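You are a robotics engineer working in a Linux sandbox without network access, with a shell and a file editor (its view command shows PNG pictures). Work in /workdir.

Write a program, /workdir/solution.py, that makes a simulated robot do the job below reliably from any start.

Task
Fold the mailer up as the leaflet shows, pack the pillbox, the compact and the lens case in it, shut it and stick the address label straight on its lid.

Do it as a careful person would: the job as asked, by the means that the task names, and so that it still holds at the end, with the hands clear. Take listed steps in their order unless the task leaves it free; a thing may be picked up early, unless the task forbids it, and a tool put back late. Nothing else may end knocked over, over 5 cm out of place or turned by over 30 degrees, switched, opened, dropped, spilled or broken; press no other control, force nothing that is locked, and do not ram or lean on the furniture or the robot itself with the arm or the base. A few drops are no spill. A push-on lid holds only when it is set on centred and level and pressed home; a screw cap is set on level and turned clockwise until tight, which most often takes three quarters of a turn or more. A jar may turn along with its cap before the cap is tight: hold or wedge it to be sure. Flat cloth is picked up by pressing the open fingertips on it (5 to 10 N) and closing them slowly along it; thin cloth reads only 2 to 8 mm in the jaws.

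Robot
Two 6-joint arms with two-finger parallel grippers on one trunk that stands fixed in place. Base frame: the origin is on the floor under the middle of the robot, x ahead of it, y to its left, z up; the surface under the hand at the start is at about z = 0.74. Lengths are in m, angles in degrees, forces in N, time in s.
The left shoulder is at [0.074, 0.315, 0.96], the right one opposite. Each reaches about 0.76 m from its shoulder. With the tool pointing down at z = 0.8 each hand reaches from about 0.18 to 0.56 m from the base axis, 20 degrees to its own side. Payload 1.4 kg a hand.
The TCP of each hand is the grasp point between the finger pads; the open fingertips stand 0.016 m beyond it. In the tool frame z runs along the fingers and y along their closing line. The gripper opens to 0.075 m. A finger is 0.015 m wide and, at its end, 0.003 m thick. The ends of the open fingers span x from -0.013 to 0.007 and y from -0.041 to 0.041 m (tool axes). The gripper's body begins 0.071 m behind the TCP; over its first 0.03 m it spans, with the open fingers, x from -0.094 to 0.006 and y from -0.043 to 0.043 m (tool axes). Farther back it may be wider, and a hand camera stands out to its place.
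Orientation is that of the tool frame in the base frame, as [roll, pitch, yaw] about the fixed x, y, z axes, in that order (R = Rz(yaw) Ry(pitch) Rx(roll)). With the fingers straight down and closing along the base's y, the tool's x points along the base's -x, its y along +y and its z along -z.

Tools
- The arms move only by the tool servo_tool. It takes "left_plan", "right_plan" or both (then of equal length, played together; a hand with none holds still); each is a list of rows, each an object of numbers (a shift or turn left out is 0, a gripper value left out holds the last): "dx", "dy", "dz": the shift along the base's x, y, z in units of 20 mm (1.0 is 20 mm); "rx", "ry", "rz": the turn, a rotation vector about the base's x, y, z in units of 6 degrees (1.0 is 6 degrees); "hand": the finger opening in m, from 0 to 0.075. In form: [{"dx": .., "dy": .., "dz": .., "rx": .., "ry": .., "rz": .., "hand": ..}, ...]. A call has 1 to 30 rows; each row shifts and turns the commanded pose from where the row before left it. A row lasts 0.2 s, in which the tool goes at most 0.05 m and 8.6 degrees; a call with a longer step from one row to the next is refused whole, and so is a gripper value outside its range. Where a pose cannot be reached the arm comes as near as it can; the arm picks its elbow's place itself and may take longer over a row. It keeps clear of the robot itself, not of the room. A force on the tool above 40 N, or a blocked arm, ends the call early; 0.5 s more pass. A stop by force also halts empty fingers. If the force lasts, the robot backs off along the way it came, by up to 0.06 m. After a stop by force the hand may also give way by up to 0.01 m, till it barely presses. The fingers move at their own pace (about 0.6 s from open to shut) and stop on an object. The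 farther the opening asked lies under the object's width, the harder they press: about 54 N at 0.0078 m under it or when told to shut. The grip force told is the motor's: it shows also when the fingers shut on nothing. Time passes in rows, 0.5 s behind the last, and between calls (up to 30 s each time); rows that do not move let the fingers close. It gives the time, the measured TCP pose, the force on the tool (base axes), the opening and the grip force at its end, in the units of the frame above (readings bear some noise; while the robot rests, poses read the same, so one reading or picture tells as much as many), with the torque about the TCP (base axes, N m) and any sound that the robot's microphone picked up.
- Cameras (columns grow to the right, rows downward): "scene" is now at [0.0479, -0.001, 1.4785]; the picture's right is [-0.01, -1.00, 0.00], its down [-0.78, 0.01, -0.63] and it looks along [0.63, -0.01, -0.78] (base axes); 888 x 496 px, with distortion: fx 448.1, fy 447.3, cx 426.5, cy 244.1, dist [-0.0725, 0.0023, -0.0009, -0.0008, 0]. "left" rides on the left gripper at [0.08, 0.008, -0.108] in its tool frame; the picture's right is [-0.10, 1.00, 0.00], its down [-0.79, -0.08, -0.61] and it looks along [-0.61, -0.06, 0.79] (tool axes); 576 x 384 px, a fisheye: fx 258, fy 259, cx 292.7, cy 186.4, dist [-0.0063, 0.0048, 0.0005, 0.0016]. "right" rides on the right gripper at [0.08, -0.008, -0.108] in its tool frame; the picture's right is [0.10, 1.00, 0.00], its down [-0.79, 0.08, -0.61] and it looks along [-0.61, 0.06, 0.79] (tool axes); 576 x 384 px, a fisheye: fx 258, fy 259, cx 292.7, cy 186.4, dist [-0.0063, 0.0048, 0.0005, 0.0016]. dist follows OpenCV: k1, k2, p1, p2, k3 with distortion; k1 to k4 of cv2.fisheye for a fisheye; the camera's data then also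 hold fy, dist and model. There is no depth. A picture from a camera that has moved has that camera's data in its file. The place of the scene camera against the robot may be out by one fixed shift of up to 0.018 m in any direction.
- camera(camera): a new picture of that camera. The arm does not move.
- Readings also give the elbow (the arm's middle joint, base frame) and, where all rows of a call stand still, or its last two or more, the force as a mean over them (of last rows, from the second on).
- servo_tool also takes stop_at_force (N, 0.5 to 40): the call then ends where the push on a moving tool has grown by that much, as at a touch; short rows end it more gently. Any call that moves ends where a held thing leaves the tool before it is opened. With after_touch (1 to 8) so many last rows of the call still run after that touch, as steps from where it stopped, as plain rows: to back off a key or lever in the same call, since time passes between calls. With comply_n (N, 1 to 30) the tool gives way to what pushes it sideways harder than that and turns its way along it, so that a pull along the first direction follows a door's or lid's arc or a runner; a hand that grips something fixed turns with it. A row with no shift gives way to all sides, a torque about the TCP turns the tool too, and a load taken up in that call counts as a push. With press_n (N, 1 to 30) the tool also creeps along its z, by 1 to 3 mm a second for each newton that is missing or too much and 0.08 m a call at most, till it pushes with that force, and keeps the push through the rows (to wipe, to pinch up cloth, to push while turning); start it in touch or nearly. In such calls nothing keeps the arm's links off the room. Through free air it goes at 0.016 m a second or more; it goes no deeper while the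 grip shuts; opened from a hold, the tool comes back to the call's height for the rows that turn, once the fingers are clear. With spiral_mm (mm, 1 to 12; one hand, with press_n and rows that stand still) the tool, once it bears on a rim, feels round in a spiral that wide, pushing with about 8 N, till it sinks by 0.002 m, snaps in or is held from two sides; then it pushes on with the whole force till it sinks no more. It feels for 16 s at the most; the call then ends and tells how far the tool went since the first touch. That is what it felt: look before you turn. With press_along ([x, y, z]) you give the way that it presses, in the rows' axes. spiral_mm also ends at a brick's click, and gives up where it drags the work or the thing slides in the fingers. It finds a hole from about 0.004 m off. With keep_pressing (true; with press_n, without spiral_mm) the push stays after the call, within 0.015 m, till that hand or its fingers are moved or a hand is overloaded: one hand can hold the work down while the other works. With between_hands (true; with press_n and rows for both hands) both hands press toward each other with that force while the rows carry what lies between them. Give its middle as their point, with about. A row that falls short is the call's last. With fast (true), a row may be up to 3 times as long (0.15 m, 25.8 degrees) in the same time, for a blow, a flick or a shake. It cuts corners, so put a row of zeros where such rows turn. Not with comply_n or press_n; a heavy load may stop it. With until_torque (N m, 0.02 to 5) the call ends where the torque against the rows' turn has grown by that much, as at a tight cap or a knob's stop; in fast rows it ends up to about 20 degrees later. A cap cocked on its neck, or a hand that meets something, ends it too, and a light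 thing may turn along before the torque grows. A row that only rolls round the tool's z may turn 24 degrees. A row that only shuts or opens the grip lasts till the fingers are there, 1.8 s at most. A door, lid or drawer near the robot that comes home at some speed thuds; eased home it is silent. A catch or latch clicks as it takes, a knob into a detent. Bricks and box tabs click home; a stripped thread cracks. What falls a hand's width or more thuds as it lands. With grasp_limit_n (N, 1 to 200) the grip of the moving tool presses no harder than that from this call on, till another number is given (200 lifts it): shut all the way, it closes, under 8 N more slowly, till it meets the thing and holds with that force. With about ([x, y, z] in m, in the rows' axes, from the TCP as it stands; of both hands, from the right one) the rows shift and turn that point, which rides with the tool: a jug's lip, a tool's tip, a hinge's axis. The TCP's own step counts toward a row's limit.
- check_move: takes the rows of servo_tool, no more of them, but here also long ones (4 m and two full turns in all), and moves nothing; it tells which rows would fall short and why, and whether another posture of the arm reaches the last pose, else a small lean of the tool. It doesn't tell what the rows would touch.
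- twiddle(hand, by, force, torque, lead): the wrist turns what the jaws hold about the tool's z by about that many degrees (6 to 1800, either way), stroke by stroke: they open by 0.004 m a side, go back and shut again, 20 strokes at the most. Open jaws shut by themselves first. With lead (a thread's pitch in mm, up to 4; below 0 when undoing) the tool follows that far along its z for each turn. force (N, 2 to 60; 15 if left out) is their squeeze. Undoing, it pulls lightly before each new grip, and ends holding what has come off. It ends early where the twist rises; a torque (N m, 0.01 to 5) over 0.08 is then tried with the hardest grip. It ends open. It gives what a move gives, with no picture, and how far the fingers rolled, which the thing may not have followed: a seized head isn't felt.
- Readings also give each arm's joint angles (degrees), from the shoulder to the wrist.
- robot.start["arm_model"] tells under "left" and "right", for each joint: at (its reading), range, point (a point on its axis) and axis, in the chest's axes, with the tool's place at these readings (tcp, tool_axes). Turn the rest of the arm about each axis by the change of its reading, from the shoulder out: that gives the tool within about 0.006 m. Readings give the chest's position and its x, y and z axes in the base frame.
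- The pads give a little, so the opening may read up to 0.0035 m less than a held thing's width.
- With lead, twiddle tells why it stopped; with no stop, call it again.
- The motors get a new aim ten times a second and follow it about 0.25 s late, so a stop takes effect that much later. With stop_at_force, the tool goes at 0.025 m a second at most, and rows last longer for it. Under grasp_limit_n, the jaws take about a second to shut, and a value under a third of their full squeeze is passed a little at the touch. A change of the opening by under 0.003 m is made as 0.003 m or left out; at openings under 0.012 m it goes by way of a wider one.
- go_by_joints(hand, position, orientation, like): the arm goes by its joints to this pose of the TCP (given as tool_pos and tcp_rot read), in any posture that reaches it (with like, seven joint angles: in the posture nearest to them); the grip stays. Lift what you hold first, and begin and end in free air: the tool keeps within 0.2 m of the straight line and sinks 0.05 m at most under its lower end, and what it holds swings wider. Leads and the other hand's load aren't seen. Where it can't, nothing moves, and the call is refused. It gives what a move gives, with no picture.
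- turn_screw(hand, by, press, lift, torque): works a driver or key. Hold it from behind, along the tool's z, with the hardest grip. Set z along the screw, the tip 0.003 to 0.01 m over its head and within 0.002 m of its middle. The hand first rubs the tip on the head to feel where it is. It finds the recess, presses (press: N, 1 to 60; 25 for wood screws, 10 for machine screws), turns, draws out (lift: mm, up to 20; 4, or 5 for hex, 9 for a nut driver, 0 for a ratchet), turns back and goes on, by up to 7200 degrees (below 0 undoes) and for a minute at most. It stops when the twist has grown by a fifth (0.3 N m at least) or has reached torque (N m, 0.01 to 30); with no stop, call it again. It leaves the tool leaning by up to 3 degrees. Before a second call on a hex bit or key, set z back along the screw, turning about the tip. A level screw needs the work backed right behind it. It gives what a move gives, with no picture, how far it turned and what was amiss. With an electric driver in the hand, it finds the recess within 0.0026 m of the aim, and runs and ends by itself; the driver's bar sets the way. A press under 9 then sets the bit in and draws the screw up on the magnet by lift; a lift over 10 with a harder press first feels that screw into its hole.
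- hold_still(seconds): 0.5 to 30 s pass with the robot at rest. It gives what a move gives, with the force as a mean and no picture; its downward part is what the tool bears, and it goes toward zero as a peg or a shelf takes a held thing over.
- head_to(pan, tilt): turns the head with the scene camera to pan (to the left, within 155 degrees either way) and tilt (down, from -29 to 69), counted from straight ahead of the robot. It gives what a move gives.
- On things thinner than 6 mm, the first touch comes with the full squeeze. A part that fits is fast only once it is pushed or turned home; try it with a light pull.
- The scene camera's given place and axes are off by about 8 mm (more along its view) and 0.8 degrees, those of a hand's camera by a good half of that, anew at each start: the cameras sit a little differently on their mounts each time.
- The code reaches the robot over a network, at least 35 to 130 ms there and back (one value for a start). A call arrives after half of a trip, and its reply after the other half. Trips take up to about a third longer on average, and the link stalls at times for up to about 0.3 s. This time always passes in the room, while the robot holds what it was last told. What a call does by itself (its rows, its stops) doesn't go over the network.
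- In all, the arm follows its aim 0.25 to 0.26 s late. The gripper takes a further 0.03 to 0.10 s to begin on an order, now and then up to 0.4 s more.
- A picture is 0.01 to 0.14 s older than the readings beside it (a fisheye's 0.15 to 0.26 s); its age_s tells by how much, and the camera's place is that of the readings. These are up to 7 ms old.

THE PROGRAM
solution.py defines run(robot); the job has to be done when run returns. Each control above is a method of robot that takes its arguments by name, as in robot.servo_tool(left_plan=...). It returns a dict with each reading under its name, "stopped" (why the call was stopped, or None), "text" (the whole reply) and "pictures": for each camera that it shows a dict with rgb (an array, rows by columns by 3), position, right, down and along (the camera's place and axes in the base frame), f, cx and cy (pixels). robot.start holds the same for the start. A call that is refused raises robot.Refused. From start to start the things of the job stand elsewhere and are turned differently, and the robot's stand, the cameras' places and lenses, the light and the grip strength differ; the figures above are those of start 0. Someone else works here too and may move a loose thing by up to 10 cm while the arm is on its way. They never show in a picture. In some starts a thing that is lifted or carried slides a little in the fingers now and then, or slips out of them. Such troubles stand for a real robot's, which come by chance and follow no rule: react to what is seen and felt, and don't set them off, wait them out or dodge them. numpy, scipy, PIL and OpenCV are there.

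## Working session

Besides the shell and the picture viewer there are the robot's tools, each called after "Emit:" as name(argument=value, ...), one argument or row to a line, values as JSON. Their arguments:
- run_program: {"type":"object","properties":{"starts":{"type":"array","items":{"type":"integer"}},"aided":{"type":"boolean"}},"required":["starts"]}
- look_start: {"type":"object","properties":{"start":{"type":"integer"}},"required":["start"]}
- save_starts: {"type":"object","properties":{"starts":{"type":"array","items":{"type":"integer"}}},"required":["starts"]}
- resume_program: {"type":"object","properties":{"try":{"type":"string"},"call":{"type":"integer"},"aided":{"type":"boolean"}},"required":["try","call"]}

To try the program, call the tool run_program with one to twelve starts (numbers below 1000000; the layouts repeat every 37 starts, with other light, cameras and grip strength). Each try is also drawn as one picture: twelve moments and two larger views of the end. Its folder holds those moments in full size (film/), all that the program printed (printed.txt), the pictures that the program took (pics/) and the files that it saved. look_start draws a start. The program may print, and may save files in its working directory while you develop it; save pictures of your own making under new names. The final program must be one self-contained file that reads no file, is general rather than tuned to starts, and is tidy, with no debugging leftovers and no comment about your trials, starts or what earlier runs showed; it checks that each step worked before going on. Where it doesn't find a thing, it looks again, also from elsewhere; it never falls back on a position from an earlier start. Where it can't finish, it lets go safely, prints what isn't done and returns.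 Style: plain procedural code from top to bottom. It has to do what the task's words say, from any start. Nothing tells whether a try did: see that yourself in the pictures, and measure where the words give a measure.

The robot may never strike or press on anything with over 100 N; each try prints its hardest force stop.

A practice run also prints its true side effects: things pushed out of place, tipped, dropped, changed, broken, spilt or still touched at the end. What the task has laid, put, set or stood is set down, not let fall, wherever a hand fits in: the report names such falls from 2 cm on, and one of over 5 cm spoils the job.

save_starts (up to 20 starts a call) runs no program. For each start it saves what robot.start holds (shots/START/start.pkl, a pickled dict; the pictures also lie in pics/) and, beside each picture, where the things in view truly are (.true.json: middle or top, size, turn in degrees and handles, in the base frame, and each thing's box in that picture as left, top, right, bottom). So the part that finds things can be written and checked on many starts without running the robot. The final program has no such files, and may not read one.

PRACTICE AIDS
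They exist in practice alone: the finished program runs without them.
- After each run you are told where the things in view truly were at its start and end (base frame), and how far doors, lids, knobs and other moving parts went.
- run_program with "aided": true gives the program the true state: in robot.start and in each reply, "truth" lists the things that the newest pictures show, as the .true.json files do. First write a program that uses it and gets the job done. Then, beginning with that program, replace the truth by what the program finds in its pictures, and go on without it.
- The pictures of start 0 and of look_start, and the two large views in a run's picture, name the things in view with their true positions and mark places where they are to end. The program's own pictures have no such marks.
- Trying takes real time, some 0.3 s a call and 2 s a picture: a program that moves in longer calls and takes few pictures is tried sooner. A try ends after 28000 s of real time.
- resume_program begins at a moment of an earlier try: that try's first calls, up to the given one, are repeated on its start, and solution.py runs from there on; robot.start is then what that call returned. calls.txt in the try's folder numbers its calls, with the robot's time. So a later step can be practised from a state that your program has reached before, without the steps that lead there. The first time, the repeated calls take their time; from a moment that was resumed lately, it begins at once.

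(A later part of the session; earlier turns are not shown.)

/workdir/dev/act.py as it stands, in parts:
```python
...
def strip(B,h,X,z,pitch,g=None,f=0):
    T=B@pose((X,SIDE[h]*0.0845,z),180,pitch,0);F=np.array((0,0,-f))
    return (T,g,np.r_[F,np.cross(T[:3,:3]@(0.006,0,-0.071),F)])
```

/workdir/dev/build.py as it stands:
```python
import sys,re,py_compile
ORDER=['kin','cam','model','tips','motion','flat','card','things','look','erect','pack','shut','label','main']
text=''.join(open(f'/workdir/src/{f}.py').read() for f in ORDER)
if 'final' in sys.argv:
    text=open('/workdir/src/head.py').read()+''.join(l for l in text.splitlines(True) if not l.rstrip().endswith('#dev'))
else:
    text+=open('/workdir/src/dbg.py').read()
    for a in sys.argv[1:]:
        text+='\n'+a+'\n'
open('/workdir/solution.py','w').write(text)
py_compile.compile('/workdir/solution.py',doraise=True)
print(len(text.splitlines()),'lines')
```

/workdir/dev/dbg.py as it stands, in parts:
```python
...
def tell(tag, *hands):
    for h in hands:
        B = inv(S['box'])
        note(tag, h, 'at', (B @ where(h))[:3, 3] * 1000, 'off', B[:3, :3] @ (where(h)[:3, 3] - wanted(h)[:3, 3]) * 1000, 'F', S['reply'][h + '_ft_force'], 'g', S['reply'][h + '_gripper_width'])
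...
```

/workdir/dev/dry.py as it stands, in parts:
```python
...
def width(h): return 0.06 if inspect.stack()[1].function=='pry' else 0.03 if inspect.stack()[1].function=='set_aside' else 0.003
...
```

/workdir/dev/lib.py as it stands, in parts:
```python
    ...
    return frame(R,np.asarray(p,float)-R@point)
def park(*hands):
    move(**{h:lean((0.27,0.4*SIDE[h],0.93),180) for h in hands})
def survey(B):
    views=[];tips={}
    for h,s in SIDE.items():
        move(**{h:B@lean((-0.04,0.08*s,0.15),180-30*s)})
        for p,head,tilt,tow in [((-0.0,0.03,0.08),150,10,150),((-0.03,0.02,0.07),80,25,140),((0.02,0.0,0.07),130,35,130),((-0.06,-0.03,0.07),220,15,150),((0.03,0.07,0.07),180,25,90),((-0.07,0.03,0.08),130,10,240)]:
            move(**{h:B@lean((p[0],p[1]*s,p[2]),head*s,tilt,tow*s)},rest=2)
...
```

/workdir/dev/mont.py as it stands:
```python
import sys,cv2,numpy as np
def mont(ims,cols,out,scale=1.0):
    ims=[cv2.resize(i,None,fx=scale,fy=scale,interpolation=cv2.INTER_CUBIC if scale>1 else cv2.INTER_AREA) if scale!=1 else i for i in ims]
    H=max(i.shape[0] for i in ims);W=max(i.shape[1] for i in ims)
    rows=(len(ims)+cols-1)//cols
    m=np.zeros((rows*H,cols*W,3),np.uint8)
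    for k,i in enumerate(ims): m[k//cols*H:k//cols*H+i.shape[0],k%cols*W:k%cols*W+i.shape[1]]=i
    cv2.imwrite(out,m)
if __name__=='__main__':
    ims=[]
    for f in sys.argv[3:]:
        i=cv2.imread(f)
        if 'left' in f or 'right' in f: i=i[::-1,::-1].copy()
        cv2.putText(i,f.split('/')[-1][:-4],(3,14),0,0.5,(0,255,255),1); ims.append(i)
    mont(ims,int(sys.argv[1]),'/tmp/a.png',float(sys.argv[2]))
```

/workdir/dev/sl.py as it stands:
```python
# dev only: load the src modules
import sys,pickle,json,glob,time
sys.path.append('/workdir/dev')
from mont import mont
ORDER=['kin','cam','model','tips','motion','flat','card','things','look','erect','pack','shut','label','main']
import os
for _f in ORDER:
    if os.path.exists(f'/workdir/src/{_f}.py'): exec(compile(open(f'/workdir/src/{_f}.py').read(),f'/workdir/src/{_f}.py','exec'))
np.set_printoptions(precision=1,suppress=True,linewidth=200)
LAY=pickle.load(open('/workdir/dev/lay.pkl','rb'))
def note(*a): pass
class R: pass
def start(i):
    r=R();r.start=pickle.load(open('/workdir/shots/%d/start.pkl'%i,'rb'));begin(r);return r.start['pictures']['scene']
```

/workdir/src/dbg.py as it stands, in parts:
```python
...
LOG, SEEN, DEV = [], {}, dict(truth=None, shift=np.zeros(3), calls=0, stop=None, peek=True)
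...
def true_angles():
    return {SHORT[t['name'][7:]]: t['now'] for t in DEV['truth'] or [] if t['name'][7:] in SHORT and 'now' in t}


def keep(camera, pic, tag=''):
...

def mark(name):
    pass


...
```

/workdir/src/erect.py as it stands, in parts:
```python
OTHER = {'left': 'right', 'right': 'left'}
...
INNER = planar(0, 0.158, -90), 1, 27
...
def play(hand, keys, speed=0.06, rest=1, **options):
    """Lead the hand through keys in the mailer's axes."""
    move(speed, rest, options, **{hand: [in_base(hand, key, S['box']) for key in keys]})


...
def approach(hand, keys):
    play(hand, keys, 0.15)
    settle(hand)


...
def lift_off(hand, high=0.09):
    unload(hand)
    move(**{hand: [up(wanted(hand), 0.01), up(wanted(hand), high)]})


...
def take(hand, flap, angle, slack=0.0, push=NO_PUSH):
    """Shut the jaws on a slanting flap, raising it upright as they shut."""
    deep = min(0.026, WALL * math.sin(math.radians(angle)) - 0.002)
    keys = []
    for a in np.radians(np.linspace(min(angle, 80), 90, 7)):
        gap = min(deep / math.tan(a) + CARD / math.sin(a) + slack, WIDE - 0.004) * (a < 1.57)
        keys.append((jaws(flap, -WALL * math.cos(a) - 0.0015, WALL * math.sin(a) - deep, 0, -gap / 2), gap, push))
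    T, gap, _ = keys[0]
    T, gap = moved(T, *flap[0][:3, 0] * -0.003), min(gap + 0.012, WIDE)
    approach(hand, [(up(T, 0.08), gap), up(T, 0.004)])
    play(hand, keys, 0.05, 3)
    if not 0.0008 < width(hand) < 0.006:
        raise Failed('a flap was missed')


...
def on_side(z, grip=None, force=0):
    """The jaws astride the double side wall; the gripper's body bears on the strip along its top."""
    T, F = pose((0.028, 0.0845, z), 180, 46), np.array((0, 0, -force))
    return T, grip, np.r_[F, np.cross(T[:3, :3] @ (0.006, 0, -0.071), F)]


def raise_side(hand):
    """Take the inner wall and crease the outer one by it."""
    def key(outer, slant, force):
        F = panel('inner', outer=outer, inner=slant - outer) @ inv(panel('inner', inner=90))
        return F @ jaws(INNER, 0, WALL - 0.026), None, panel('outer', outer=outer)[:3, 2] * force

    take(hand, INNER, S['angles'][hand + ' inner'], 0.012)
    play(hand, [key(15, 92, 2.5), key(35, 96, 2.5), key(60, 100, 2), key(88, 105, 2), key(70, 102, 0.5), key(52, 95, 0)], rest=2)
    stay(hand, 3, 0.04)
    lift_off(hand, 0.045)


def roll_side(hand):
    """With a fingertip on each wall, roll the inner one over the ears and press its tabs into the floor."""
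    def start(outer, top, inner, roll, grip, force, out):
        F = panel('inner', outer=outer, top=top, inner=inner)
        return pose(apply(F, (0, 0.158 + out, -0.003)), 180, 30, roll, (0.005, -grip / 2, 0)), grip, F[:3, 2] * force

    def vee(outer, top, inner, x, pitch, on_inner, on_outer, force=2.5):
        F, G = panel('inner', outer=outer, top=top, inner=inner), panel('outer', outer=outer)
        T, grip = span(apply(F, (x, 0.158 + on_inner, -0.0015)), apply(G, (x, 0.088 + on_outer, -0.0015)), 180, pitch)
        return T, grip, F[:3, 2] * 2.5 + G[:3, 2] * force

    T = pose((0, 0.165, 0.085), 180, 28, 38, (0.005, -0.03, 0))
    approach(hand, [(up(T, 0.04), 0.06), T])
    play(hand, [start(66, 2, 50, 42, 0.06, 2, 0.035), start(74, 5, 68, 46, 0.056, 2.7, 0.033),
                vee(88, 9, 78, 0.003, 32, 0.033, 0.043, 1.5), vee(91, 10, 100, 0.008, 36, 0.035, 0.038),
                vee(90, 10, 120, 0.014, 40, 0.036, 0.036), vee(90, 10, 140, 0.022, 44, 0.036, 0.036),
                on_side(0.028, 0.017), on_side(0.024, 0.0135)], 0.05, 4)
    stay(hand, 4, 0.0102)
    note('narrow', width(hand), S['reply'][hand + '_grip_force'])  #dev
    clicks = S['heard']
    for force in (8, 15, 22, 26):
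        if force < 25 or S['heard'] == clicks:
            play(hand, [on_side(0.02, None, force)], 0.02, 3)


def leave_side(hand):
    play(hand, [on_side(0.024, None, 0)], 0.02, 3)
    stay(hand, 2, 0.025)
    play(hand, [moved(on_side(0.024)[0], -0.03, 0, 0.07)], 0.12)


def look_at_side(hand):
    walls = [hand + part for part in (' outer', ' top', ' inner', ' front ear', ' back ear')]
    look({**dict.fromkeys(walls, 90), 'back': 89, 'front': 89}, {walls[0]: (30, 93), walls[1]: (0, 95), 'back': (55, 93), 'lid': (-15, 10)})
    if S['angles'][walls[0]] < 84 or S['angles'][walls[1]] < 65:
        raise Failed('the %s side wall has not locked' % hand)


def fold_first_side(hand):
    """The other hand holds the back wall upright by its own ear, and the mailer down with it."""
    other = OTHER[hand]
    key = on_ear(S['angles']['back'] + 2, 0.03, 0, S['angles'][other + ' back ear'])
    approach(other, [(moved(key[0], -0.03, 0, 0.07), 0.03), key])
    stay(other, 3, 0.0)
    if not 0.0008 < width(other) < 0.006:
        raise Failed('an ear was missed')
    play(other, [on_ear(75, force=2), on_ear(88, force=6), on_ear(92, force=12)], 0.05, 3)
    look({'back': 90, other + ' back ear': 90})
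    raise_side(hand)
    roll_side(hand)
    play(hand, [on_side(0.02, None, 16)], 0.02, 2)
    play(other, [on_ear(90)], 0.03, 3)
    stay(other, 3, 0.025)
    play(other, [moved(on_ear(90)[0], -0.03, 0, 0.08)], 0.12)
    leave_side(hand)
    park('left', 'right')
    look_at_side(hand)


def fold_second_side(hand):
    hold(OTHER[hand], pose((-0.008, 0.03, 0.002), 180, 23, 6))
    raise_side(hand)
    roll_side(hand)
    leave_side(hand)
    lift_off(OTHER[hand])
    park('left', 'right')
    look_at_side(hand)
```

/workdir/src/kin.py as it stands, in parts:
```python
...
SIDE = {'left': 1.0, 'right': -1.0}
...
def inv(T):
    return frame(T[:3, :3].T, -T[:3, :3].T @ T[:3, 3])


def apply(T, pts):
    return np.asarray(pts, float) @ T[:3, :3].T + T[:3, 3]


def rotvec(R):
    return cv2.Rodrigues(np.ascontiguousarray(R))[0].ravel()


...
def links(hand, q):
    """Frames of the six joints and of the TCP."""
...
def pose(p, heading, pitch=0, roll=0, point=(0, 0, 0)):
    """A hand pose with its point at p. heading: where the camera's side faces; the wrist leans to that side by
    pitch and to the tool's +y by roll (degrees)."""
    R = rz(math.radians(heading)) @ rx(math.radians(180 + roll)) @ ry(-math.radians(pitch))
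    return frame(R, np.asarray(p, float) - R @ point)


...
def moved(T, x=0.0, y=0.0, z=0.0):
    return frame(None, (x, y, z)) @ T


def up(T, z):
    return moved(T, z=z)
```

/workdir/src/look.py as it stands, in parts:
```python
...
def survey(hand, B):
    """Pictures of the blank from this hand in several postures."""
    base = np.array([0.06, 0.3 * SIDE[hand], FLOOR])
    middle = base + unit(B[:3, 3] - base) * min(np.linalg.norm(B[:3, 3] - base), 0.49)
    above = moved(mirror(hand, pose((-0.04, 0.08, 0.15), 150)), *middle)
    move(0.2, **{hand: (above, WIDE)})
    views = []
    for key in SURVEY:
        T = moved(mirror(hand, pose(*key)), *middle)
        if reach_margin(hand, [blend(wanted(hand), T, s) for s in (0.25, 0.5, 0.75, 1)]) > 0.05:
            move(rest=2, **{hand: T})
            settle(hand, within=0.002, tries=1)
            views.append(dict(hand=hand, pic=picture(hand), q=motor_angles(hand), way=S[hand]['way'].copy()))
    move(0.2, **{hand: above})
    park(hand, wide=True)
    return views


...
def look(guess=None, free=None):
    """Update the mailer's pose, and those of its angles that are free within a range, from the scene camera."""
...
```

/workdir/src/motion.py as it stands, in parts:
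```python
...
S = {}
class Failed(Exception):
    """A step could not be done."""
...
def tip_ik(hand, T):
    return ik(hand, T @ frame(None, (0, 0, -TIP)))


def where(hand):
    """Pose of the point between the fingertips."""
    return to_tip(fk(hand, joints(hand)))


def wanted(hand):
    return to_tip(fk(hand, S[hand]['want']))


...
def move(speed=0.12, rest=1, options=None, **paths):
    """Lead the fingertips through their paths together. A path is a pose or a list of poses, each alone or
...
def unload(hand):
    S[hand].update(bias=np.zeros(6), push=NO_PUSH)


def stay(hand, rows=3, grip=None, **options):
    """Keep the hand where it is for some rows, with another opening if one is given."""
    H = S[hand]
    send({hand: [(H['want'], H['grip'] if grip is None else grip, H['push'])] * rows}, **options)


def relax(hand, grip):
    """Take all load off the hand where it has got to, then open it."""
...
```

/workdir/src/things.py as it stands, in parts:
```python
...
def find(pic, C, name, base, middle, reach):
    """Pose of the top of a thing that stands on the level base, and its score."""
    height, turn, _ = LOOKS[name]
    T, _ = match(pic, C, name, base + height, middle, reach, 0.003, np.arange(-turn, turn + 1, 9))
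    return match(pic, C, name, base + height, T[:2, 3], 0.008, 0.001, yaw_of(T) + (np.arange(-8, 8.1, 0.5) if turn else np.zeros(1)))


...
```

View /workdir/runs/073_start38/film.png

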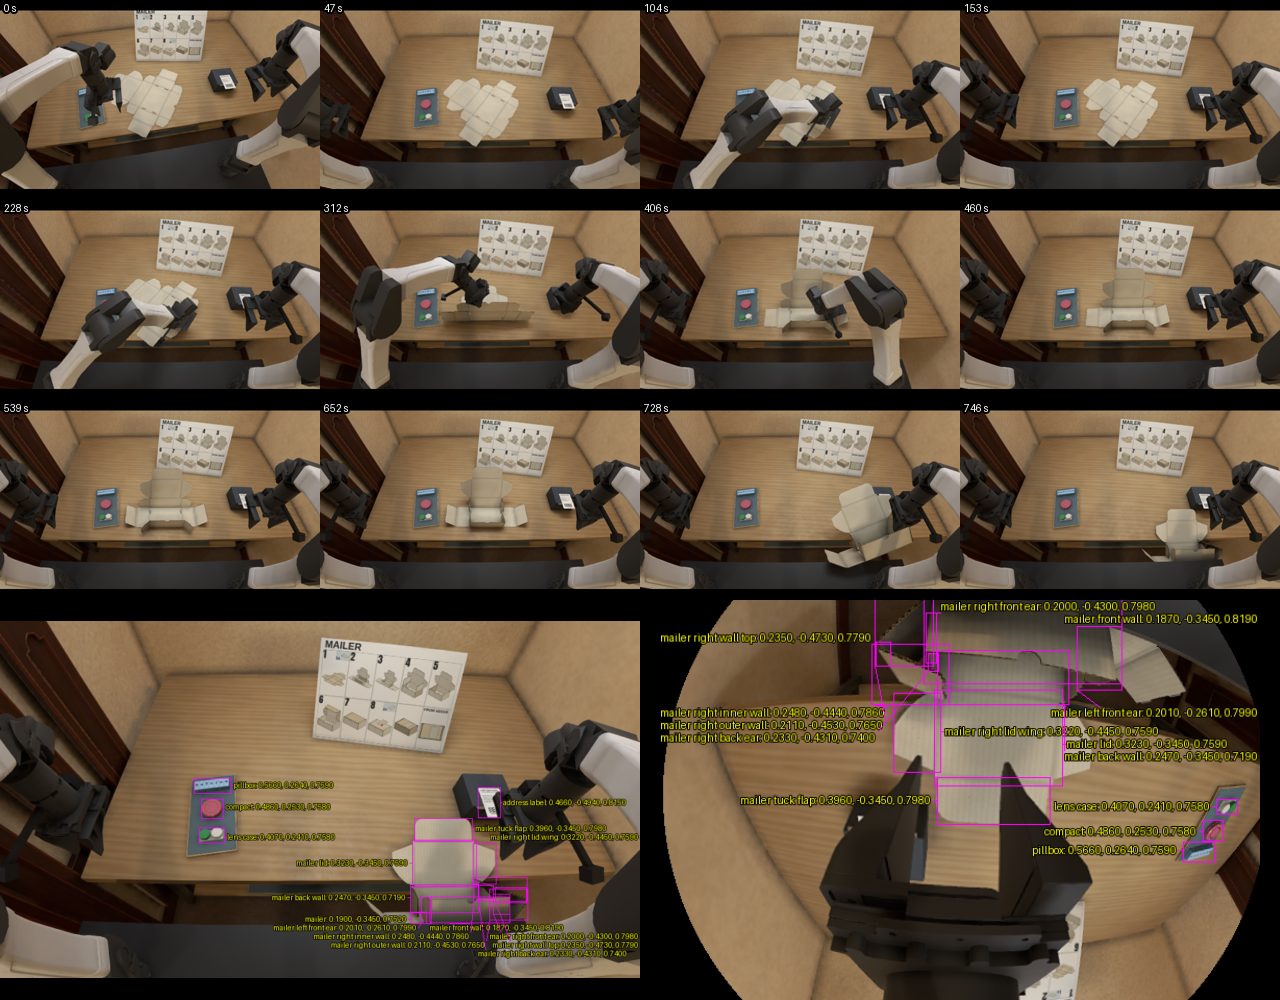

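```bash
cd /workdir; for f in exp33 exp34 exp35 exp36 exp37 exp38; do echo "#### $f"; cat dev/$f.py; done | cut -c1-260; for r in 055 056 057 058 059; do echo "## $r"; grep -v " pic " runs/${r}_start0/log.txt | cut -c1-150 | tail -22; done
```

```text
#### exp33
FROM='050_start0/state_ears'
def work():
    B,A=look()
    h,o='right','left'
    k=ear_hold(B,o,A['back']+2,0.03,e=87)
    move(**{o:[(up(frame(None,(-0.03,0,0))@k[0],0.07),0.03),k]});settle(o);look('at ear',o)
    squeeze(o,200,3);tell6('ear',o)
    move(**{o:[ear_hold(B,o,75,f=2),ear_hold(B,o,88,f=6),ear_hold(B,o,92,f=12)]},speed=0.05,rest=3);tell6('ear',o);B,A=look('held')
    mark('held')
    a,b=raise_keys(B,h,A['right inner'])
    move(**{h:[(k,0.0) for k in a]});settle(h)
    move(**{h:b},speed=0.05,rest=2);show('raised',h)
    move(**{h:[vee(B,h,90,10,i,2.5,r,0.036,fo=2.5) for i,r in ((100,0.035),(120,0.036),(140,0.036))]},speed=0.04,rest=2);show('vee',h)
    unload(h);move(**{h:[strip(B,h,0.0,0.012,30,0.016)]},speed=0.04);settle(h);show('low',h)
    squeeze(h,200,4);show('low pinch',h)
    mark('pinched')
    move(**{h:[(None,0.014)]},rest=2)
    move(**{h:[strip(B,h,0.01,0.025,38),strip(B,h,0.028,0.022,46,0.0115)]},speed=0.04);settle(h);show('pitched',h)
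    for f in (8,16,24):
        move(**{h:strip(B,h,0.028,0.02,46,None,f)},speed=0.02,rest=3);show('press %d'%f,h)
    squeeze(h,200,4);show('pinch',h)
    mark('pressed')
    move(**{h:strip(B,h,0.028,0.02,46,0.014,0)},speed=0.02,rest=3)
    move(**{h:strip(B,h,0.028,0.03,46)},speed=0.03);move(**{h:[(None,0.04)]},rest=3);show('open',h)
#### exp34
FROM='051_start0/state_held'
def work():
    B,A=look()
    h,o='right','left';s=SIDE[h]
    a,b=take_keys(B,h,A[h+' inner'])
    move(**{h:a});settle(h)
    move(**{h:b},speed=0.05,rest=3);show('taken',h)
    move(**{h:[grip_key(B,h,*k) for k in ((15,92,2.5),(35,96,2.5),(60,100,2),(88,105,2))]},speed=0.06,rest=3);show('lifted',h,'scene');show('lifted',h)
    move(**{h:[grip_key(B,h,*k) for k in ((70,102,0.5),(52,95,0))]},speed=0.06,rest=2);show('eased',h)
    move(**{h:[(None,0.04)]},rest=3);move(**{h:up(wanted(h),0.045)});B,A=look('free');show('free',h)
    mark('lifted')
    a,b=raise_keys(B,h,50)
    k=b[-4]
    move(**{h:[(up(frame(None,B[:3,1]*s*0.05)@k[0],0.04),k[1]),frame(None,B[:3,1]*s*0.05)@k[0]]});settle(h);show('outside',h)
    for k in b[-4:]:
        move(**{h:k},speed=0.05,rest=2);show('raise',h)
    move(**{h:[vee(B,h,90,10,i,2.5,r,0.036,fo=2.5) for i,r in ((100,0.035),(120,0.036),(140,0.036))]},speed=0.04,rest=2);show('vee',h)
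    unload(h);move(**{h:[strip(B,h,0.0,0.012,30,0.016)]},speed=0.04);settle(h);show('low',h)
    squeeze(h,200,4);show('low pinch',h)
    mark('pinched')
    move(**{h:[(None,0.014)]},rest=2)
    move(**{h:[strip(B,h,0.01,0.025,38),strip(B,h,0.028,0.022,46,0.0115)]},speed=0.04);settle(h);show('pitched',h)
    for f in (8,16,24):
        move(**{h:strip(B,h,0.028,0.02,46,None,f)},speed=0.02,rest=3);show('press %d'%f,h)
    squeeze(h,200,4);show('pinch',h)
    mark('pressed')
    move(**{h:strip(B,h,0.028,0.02,46,0.014,0)},speed=0.02,rest=3)
    move(**{h:strip(B,h,0.028,0.03,46)},speed=0.03);move(**{h:[(None,0.04)]},rest=3);show('open',h)
#### exp35
FROM='052_start0/state_pressed'
def work():
    B,A=look()
    S['left']['aim']=read_pose(S['reply'],'left');S['right']['trail']=TRAIL.copy();move(left=[(None,None)],rest=3)
    h,o='left','right';s=SIDE[h]
    move(**{o:[strip(B,o,0.028,0.02,46,0.0115,16)]},rest=2,speed=0.02)
    move(**{h:ear_hold(B,h,90,f=0)},speed=0.03,rest=3);move(**{h:[(None,0.025)]},rest=3)
    move(**{h:[up(frame(None,(-0.03,0,0))@wanted(h),0.08),B@pose((0,0.17*s,0.12),180,30,0)]});look('free')
    move(**{o:strip(B,o,0.028,0.025,46,0.025,0)},speed=0.02,rest=1);move(**{o:up(frame(None,(-0.03,0,0))@wanted(o),0.07)});B,A=look('off')
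    hold(o,B@pose((-0.008,-0.03*s,0.002),180,23,-6*s),18,0.09);B,A=look('holder')
    mark('holder')
    a,b=take_keys(B,h,A[h+' inner'],pitch=30)
    move(**{h:a});settle(h)
    move(**{h:b},speed=0.05,rest=3);show('taken',h)
    if S['reply'][h+'_gripper_width']<0.001: return
    move(**{h:[grip_key(B,h,*k,pitch=30) for k in ((15,92,2.5),(35,96,2.5),(60,100,2),(88,105,2),(70,102,0.5),(52,95,0))]},speed=0.06,rest=2);show('eased',h)
    move(**{h:[(None,0.04)]},rest=3);move(**{h:up(wanted(h),0.045)});B,A=look('free')
    mark('lifted')
    a,b=roll_keys(B,h)
    move(**{h:a});settle(h);show('outside',h)
    move(**{h:b[:3]},speed=0.05,rest=1);show('raise',h)
    move(**{h:b[3:]},speed=0.05,rest=2);show('low',h)
    for f in (12,22):
        move(**{h:strip(B,h,0.028,0.02,46,None,f)},speed=0.02,rest=3);show('press %d'%f,h)
    move(**{h:strip(B,h,0.028,0.025,46,0.025,0)},speed=0.02,rest=1);move(**{h:up(frame(None,(-0.03,0,0))@wanted(h),0.07)});show('open',h)
    park(h);let_go(o);park(o);B,A=look('done')
    mark('boxed')
#### exp36
FROM='056_start0/state_lifted'
def work():
    B,A=look()
    h,o='left','right';s=SIDE[h]
    a,b=roll_keys(B,h)
    b[-2:]=[strip(B,h,0.028,0.028,46,0.017),strip(B,h,0.028,0.024,46,0.0135)]
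    move(**{h:a});settle(h)
    move(**{h:b},speed=0.05,rest=4);show('low',h)
    mark('low')
    move(**{h:[(None,0.0102)]},rest=4);show('narrow',h)
    if S['reply'][h+'_grip_force']>12: return
    for f in (8,15,22):
        move(**{h:strip(B,h,0.028,0.02,46,None,f)},speed=0.02,rest=3);show('press %d'%f,h)
    move(**{h:strip(B,h,0.028,0.024,46,None,0)},speed=0.02,rest=3);move(**{h:[(None,0.025)]},rest=2);move(**{h:up(frame(None,(-0.03,0,0))@wanted(h),0.07)});show('open',h)
    park(h);let_go(o);park(o);B,A=look('done')
    mark('boxed')
#### exp37
FROM='057_start0/state_boxed'
def work():
    B,A=look()
    h='right'
    def ask(g,rows=5,**o):
        send({h:[(S[h]['want'],g,NO_PUSH)]*rows},**o);note('ask',g,o,S['reply'][h+'_gripper_width'],S['reply'][h+'_grip_force'])
    for g in (0.0105,0.0095,0.008,0.005,0.003):
        ask(0.016);ask(g)
    move(right=[(strip(B,h,0.02,0.1,40)[0],0.025),strip(B,h,0.02,0.03,40)[0]]);settle(h)
    for g in (0.0115,0.0105,0.01,0.0095,0.009,0.008,0.006):
        ask(0.016);ask(g)
    for F in (3,6,10):
        ask(0.016,grasp_limit_n=200);ask(0.0,8,grasp_limit_n=F)
    ask(0.016,grasp_limit_n=200);ask(0.009,8,grasp_limit_n=5)
    ask(0.025,grasp_limit_n=200)
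#### exp38
FROM='059_start0/state_boxed'
def work():
    B,A=look()
    T={t['name']:t for t in LOG[-1]['truth']}
    for n in ('pillbox','compact','lens case'):
        c=T[n]['centre'];note(T[n])
        move(left=(pose((c[0]-0.0075,c[1]+0.004,0.79),T[n]['yaw']+180,26),0.075));settle('left');snap('left',n)
    park('left')
    c=T['address label']['centre'];note(T['address label'],T['label feeder']);y=T['address label']['yaw']
    for d,z,p in ((0.06,0.86,30),(0.07,0.84,45)):
        a=math.radians(y+270)
        move(right=(pose((c[0]+d*math.cos(a),c[1]+d*math.sin(a),z),y+270,p),0.075));settle('right');snap('right','label')
    move(right=pose((c[0]-0.02,c[1]+0.08,0.87),90+30,20));settle('right');snap('right','label')
## 055
668 SAID the right forearm leant on something, up to 8 N
669 SAID right hand out of reach, approached as far as the arm can: row 1 (row 1: the arm would meet the other arm; short by 0.01 m and 2.0 degrees)
669 FAILED right hand out of reach, approached as far as the arm can: r
## 056
681 MARK holder 681.4
690 >> taken z 41.9 [-5.3, 6.2, 1.2] 0.002 54.3 [2.2, 5.3, 82.2, 88.3, 88.1]
695 SAID the right forearm leant on something, up to 10 N
695 >> eased z 94.3 [9.1, -5.4, -1.8] 0.002 54.7 [52.7, -0.5, 42.2, 88.3, 88.1]
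699 MARK lifted 699.0
706 >> outside z 68.5 [-7.2, 1.9, 2.7] 0.06 0.1 [37.4, -0.2, 43.0, 88.3, 88.1]
709 >> raise z 58.6 [-5.4, 5.9, 6.1] 0.0462 0.4 [90.4, 7.0, 80.1, 88.3, None]
715 SAID stopped in row 21 (left hand): the held thing left the tool; the commanded pose is now the measured one
718 >> low z 26.8 [-5.4, 2.3, 7.4] 0.0123 3.6 [90.4, 52.0, 122.9, 88.4, 88.2]
719 >> press 12 z 16.1 [-11.8, 3.5, 23.1] 0.0118 1.2 [90.3, 56.9, 119.7, 88.4, 88.2]
721 >> press 22 z 9.3 [-8.8, 1.0, 30.4] 0.0118 0.6 [89.8, 69.6, 108.5, 88.5, 88.2]
724 >> open z 93.1 [3.6, -1.3, -4.0] 0.0245 0.1 [None, 36.5, 72.7, 88.5, 88.2]
736 MARK boxed 736.1
## 057
712 >> low z 26.6 [-7.2, 2.3, 10.1] 0.016 5.5 [90.4, 41.6, 127.5, 88.4, 88.1]
714 SAID stopped in row 3 (left hand): the held thing left the tool; the commanded pose is now the measured one
716 SAID stopped in row 4 (left hand): the held thing left the tool; the commanded pose is now the measured one
718 >> narrow z 25.5 [-5.3, 2.5, 8.2] 0.0083 48.7 [90.5, 57.1, 122.3, 88.5, 88.3]
719 >> press 8 z 22.6 [-11.3, 6.0, 25.7] 0.0085 49.1 [90.4, 58.3, 121.2, 88.5, 88.3]
721 >> press 16 z 17.2 [-11.4, 4.2, 29.8] 0.0085 49.4 [90.4, 58.7, 120.8, 88.5, 88.3]
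722 >> press 24 z 15.3 [-13.0, 4.6, 36.6] 0.0085 49.9 [90.4, 59.2, 120.4, 88.6, 88.3]
724 SAID stopped in row 2 (left hand): the force on the tool passed its limit at 72 N (the readings are from after the stop); the commanded pose is no
726 >> open z 82.2 [6.6, -2.9, -3.2] 0.0245 0.0 [51.8, 36.3, 73.8, 88.6, 88.3]
738 MARK boxed 738.1
## 058
768 ask 0.0115 {} 0.011 0.0
771 ask 0.016 {} 0.016 0.0
772 ask 0.0105 {} 0.011 0.1
774 ask 0.016 {} 0.016 0.1
776 ask 0.01 {} 0.0103 0.6
778 ask 0.016 {} 0.0163 0.0
780 ask 0.0095 {} 0.0092 26.1
782 ask 0.016 {} 0.016 0.1
784 ask 0.009 {} 0.0095 6.9
786 ask 0.016 {} 0.0165 0.1
787 ask 0.008 {} 0.009 33.8
789 ask 0.016 {} 0.016 0.2
791 ask 0.006 {} 0.009 17.7
793 ask 0.016 {'grasp_limit_n': 200} 0.016 0.0
796 ask 0.0 {'grasp_limit_n': 3} 0.0095 6.0
797 ask 0.016 {'grasp_limit_n': 200} 0.0165 0.2
800 ask 0.0 {'grasp_limit_n': 6} 0.009 33.2
802 ask 0.016 {'grasp_limit_n': 200} 0.016 0.0
804 ask 0.0 {'grasp_limit_n': 10} 0.009 28.0
806 ask 0.016 {'grasp_limit_n': 200} 0.016 0.0
808 ask 0.009 {'grasp_limit_n': 5} 0.0095 8.3
810 ask 0.025 {'grasp_limit_n': 200} 0.0255 0.1
## 059
712 SAID stopped in row 5 (left hand): the held thing left the tool; the commanded pose is now the measured one
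714 >> low z 25.5 [-7.1, 4.3, 6.1] 0.0135 3.1 [90.4, 49.7, 123.6, 88.4, 88.2]
715 MARK low 715.4
717 SAID stopped in row 4 (left hand): the held thing left the tool; the commanded pose is now the measured one
720 >> narrow z 21.5 [-3.5, 3.1, 0.6] 0.0105 3.3 [90.4, 57.1, 120.8, 88.5, 88.2]
722 SAID stopped in row 4 (left hand): the held thing left the tool; the commanded pose is now the measured one
724 >> press 8 z 17.4 [-2.5, 0.0, 11.4] 0.0103 2.1 [90.4, 59.0, 119.6, 88.5, 88.3]
726 SAID heard: click, click
726 >> press 15 z 6.5 [-7.0, 1.2, 28.8] 0.01 1.9 [89.6, 92.4, 88.0, 89.1, 89.1]
728 >> press 22 z 3.7 [-11.4, 3.0, 37.9] 0.0103 2.2 [89.6, 92.6, 87.8, 89.2, 89.2]
732 >> open z 73.4 [5.4, -3.7, -2.4] 0.025 0.1 [89.6, 88.2, 91.2, 89.3, 89.3]
744 MARK boxed 744.1
```

```bash
cd /workdir; grep -h "squeezed" runs/073_start38/log.txt | head -4; cat > dev/ed.py <<'E'
def sub(p,a,b):
    p='/workdir/src/'+p+'.py';s=open(p).read();assert a in s,(p,a);open(p,'w').write(s.replace(a,b,1))
def fn(p,name,text):
    """replace a whole function (or append it before `before`)"""
    p='/workdir/src/'+p+'.py';s=open(p).read();i=s.index('def %s('%name);j=s.find('\n\n\n',i)
    open(p,'w').write(s[:i]+text.strip('\n')+(s[j:] if j>0 else '\n'))
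E
cat > /tmp/e.py <<'E'
exec(open('/workdir/dev/ed.py').read())
fn('motion','park','''
def park(*hands):
    """Bring the hands out of the scene camera's view of the table."""
    for hand in hands:
        unload(hand)
    move(0.2, **{hand: pose((0.3, 0.4 * SIDE[hand], 1.03), 180, 25) for hand in hands})
''')
import re
for f in ('look','pack','label'):
    p='/workdir/src/%s.py'%f;s=open(p).read();open(p,'w').write(s.replace(', wide=True',''))
sub('erect',"T, F = pose((0.028, 0.0845, z), 180, 46)","T, F = pose((0.03, 0.0845, z), 180, 49)")
sub('erect','''                on_side(0.028, 0.017), on_side(0.024, 0.0135)], 0.05, 4)
    stay(hand, 4, 0.0102)
    note('narrow', width(hand), S['reply'][hand + '_grip_force'])  #dev
    clicks = S['heard']
    for force in (8, 15, 22, 26):
        if force < 25 or S['heard'] == clicks:
            play(hand, [on_side(0.02, None, force)], 0.02, 3)
''','''                on_side(0.028, 0.017), on_side(0.02, 0.0135)], 0.05, 4)
    tell('astride', hand)  #dev
    clicks = S['heard']
    play(hand, [on_side(0.014, None, 4), on_side(0.012, None, 10)], 0.02, 3)
    tell('on strip', hand)  #dev
    for force in (15, 21, 26):
        play(hand, [on_side(0.012, None, force)], 0.02, 3)
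        tell('press %d' % force, hand)  #dev
        stay(hand, 4, 0.0, grasp_limit_n=4)
        tell('nudged', hand)  #dev
        stay(hand, 4, 0.0135, grasp_limit_n=200)
        tell('eased', hand)  #dev
        if S['heard'] > clicks and force > 20:
            break
''')
sub('erect','''    stay(hand, 2, 0.025)
    play(hand, [moved(on_side(0.024)[0], -0.03, 0, 0.07)], 0.12)''','''    stay(hand, 3, 0.045)
    play(hand, [moved(on_side(0.024)[0], -0.02, 0, 0.08)], 0.08)
    tell('left', hand)  #dev''')
sub('erect','''    play(hand, [on_side(0.02, None, 16)], 0.02, 2)
    play(other''','''    leave_side(hand)
    play(other''')
sub('erect','''0.08)], 0.12)
    leave_side(hand)
''','''0.08)], 0.12)
''')
fn('erect','fold_second_side','''
def fold_second_side(hand):
    """The other hand holds the mailer by the side wall that is locked."""
    other = OTHER[hand]
    T = pose((0.02, 0.0845, 0.028), 180, 35)
    approach(other, [(moved(T, -0.02, 0, 0.09), 0.035), up(T, 0.02)])
    play(other, [T])
    stay(other, 3, 0.0, grasp_limit_n=25)
    if not 0.007 < width(other) < 0.013:
        raise Failed('the side wall was missed')
    play(other, [(None, None, (0, 0, -10))])
    look()
    raise_side(hand)
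    roll_side(hand)
    leave_side(hand)
    relax(other, 0.03)
    lift_off(other)
    park('left', 'right')
    look_at_side(hand)
''')
sub('erect',"    raise_side(hand)\n    roll_side(hand)\n    leave_side(hand)\n    play(other","    raise_side(hand)\n    roll_side(hand)\n    leave_side(hand)\n    play(other")
sub('erect','''    take(hand, INNER, S['angles'][hand + ' inner'], 0.012)
''','''    if S['angles'].get(hand + ' outer', 0) > 25:
        return
    take(hand, INNER, S['angles'][hand + ' inner'], 0.012)
''')
sub('erect','''    if not 0.0008 < width(hand) < 0.006:
        raise Failed('a flap was missed')''','''    note('taken', width(hand), S['reply'][hand + '_grip_force'])  #dev
    if not 0.0008 < width(hand) < 0.006:
        raise Failed('a flap was missed')''')
sub('dbg','def mark(name):\n    pass\n','''def tell(tag, hand, camera=None):
    A = {}
    if DEV['peek']:
        c = camera or hand
        pic = S['robot'].camera(camera=c)['pictures'][c]
        A = true_angles()
        SEEN.update(A)
        keep(c, pic)
        LOG[-1]['tag'] = tag
    r, B = S['reply'], inv(S['box'])
    D = where(hand) @ inv(wanted(hand))
    keys = DEV.get('show') or [hand + k for k in (' outer', ' top', ' inner')]
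    note('>>', len(LOG) - 1, tag, hand, 'at', (B @ where(hand))[:3, 3] * 1000, 'rot', B[:3, :3] @ np.degrees(rotvec(D[:3, :3])), 'Fz', r[hand + '_ft_force'][2], 'g', r[hand + '_gripper_width'], r[hand + '_grip_force'], [A.get(k) for k in keys])
''')
E
python3 /tmp/e.py; python3 - <<'E'
exec(open('/workdir/dev/sl.py').read())
for p,h,pi in (((0.3,0.4,1.03),180,25),((0.27,0.4,0.94),180,0),((0.22,0.52,0.94),180,0)):
    T=pose(p,h,pi);q,m=tip_ik('left',T);L=links('left',q);print(np.degrees(q),m,[l[:3,3]*1000 for l in L[2:5]],apply(T,(0.098,0,-0.13))*1000)
for i in range(37):
    start(i);print(i,[np.round(np.array(S['reply'][h+'_tool_pos'])*100).astype(int).tolist() for h in SIDE],end='; ')
E
python3 dev/build.py "DEV['stop']='packing the pillbox'"; sed -n '277p' runs/073_start39/calls.txt
```

```text
66/117 squeezed 0.0718 9.7
76/139 squeezed 0.0617 -0.3
91/173 squeezed 0.0734 10.6
101/194 squeezed 0.0583 -3.1
[ 26.2 -14.4 102.9  68.8  10.8  24.1] 0.33500153408216726 [array([  19. ,  279.8, 1215.7]), array([ 237.2,  387.4, 1282.1]), array([ 262.8,  400. , 1213.8])] [ 156.2  400.  1106.4]
[ 21.5   0.5 109.6  69.9  -0.   21.5] 0.3152638061537376 [array([  80.7,  308.2, 1224. ]), array([ 314. ,  400. , 1196.3]), array([ 314. ,  400. , 1122.3])] [ 172.  400. 1070.]
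[ 47.2   6.3 103.4  70.3  -0.   47.2] 0.30887076424975146 [array([  93.4,  336. , 1222.4]), array([ 264. ,  520. , 1196.3]), array([ 264. ,  520. , 1122.3])] [ 122.  520. 1070.]
0 [[21, 51, 100], [29, -40, 95]]; 1 [[31, 11, 98], [30, -14, 98]]; 2 [[26, 58, 95], [29, -41, 95]]; 3 [[21, 50, 102], [37, -45, 96]]; 4 [[28, 43, 100], [38, -23, 96]]; 5 [[24, 49, 101], [31, -11, 96]]; 6 [[22, 62, 96], [27, 0, 96]]; 7 [[29, 16, 99], [30, -13, 101]]; 8 [[22, 51, 99], [27, -5, 95]]; 9 [[32, 53, 96], [31, -12, 96]]; 10 [[26, 47, 95], [35, -18, 96]]; 11 [[23, 50, 102], [29, -42, 95]]; 12 [[34, 20, 95], [29, -42, 95]]; 13 [[23, 61, 95], [31, -38, 97]]; 14 [[25, 59, 96], [27, -1, 96]]; 15 [[23, 50, 102], [29, -42, 98]]; 16 [[30, 14, 95], [32, -10, 96]]; 17 [[34, 20, 95], [27, -4, 99]]; 18 [[21, 51, 98], [26, -6, 96]]; 19 [[32, 54, 96], [30, -14, 100]]; 20 [[26, 46, 99], [30, -14, 100]]; 21 [[23, 49, 95], [35, -48, 96]]; 22 [[22, 51, 99], [33, -8, 96]]; 23 [[33, 30, 98], [30, -39, 95]]; 24 [[36, 22, 95], [31, -12, 100]]; 25 [[30, 16, 101], [36, -17, 96]]; 26 [[33, 29, 100], [30, -38, 95]]; 27 [[21, 51, 101], [27, -6, 96]]; 28 [[35, 34, 95], [27, -3, 97]]; 29 [[21, 50, 101], [29, -41, 95]]; 30 [[28, 57, 96], [27, -5, 95]]; 31 [[28, 31, 103], [30, -38, 98]]; 32 [[25, 47, 95], [27, -45, 98]]; 33 [[23, 61, 96], [30, -38, 95]]; 34 [[29, 57, 96], [28, -43, 100]]; 35 [[21, 52, 100], [30, -40, 95]]; 36 [[29, 57, 96], [32, -8, 96]]; 1959 lines
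277 559.9 s hold_still
```

```bash
cd /workdir && ls && wc -l src/*.py && ls dev && ls -d */ | head -50
```

```text
__pycache__
dev
pics
runs
shots
solution.py
src
start0
   53 src/cam.py
  139 src/card.py
  149 src/dbg.py
  425 src/erect.py
   72 src/flat.py
  143 src/kin.py
  109 src/label.py
  137 src/look.py
   67 src/main.py
   78 src/model.py
  250 src/motion.py
  134 src/pack.py
   93 src/shut.py
   81 src/things.py
   27 src/tips.py
 1957 total
act.py
b.sh
build.py
cam.py
card.py
data.py
dbg.py
dry.py
ed.py
exp1.py
exp10.py
exp11.py
exp12.py
exp13.py
exp14.py
exp15.py
exp16.py
exp17.py
exp18.py
exp19.py
exp2.py
exp20.py
exp21.py
exp22.py
exp23.py
exp24.py
exp25.py
exp26.py
exp27.py
exp28.py
exp29.py
exp3.py
exp30.py
exp31.py
exp32.py
exp33.py
exp34.py
exp35.py
exp36.py
exp37.py
exp38.py
exp39.py
exp4.py
exp40.py
exp41.py
exp42.py
exp43.py
exp44.py
exp45.py
exp46.py
exp47.py
exp5.py
exp6.py
exp7.py
exp8.py
exp9.py
fake.py
flat.py
geo.py
kin.py
l.sh
last.sh
lay.pkl
lib.py
model.py
mont.py
motion.py
motion0.py
paths.py
show.py
sl.py
t1.py
t10.py
t11.py
t12.py
t13.py
t14.py
t15.py
t16.py
t17.py
t18.py
t19.py
t2.py
t20.py
t21.py
t22.py
t23.py
t3.py
t4.py
t5.py
t6.py
t7.py
t8.py
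t9.py
tc.py
tf.py
things.py
tips.py
__pycache__/
dev/
pics/
runs/
shots/
src/
start0/
```

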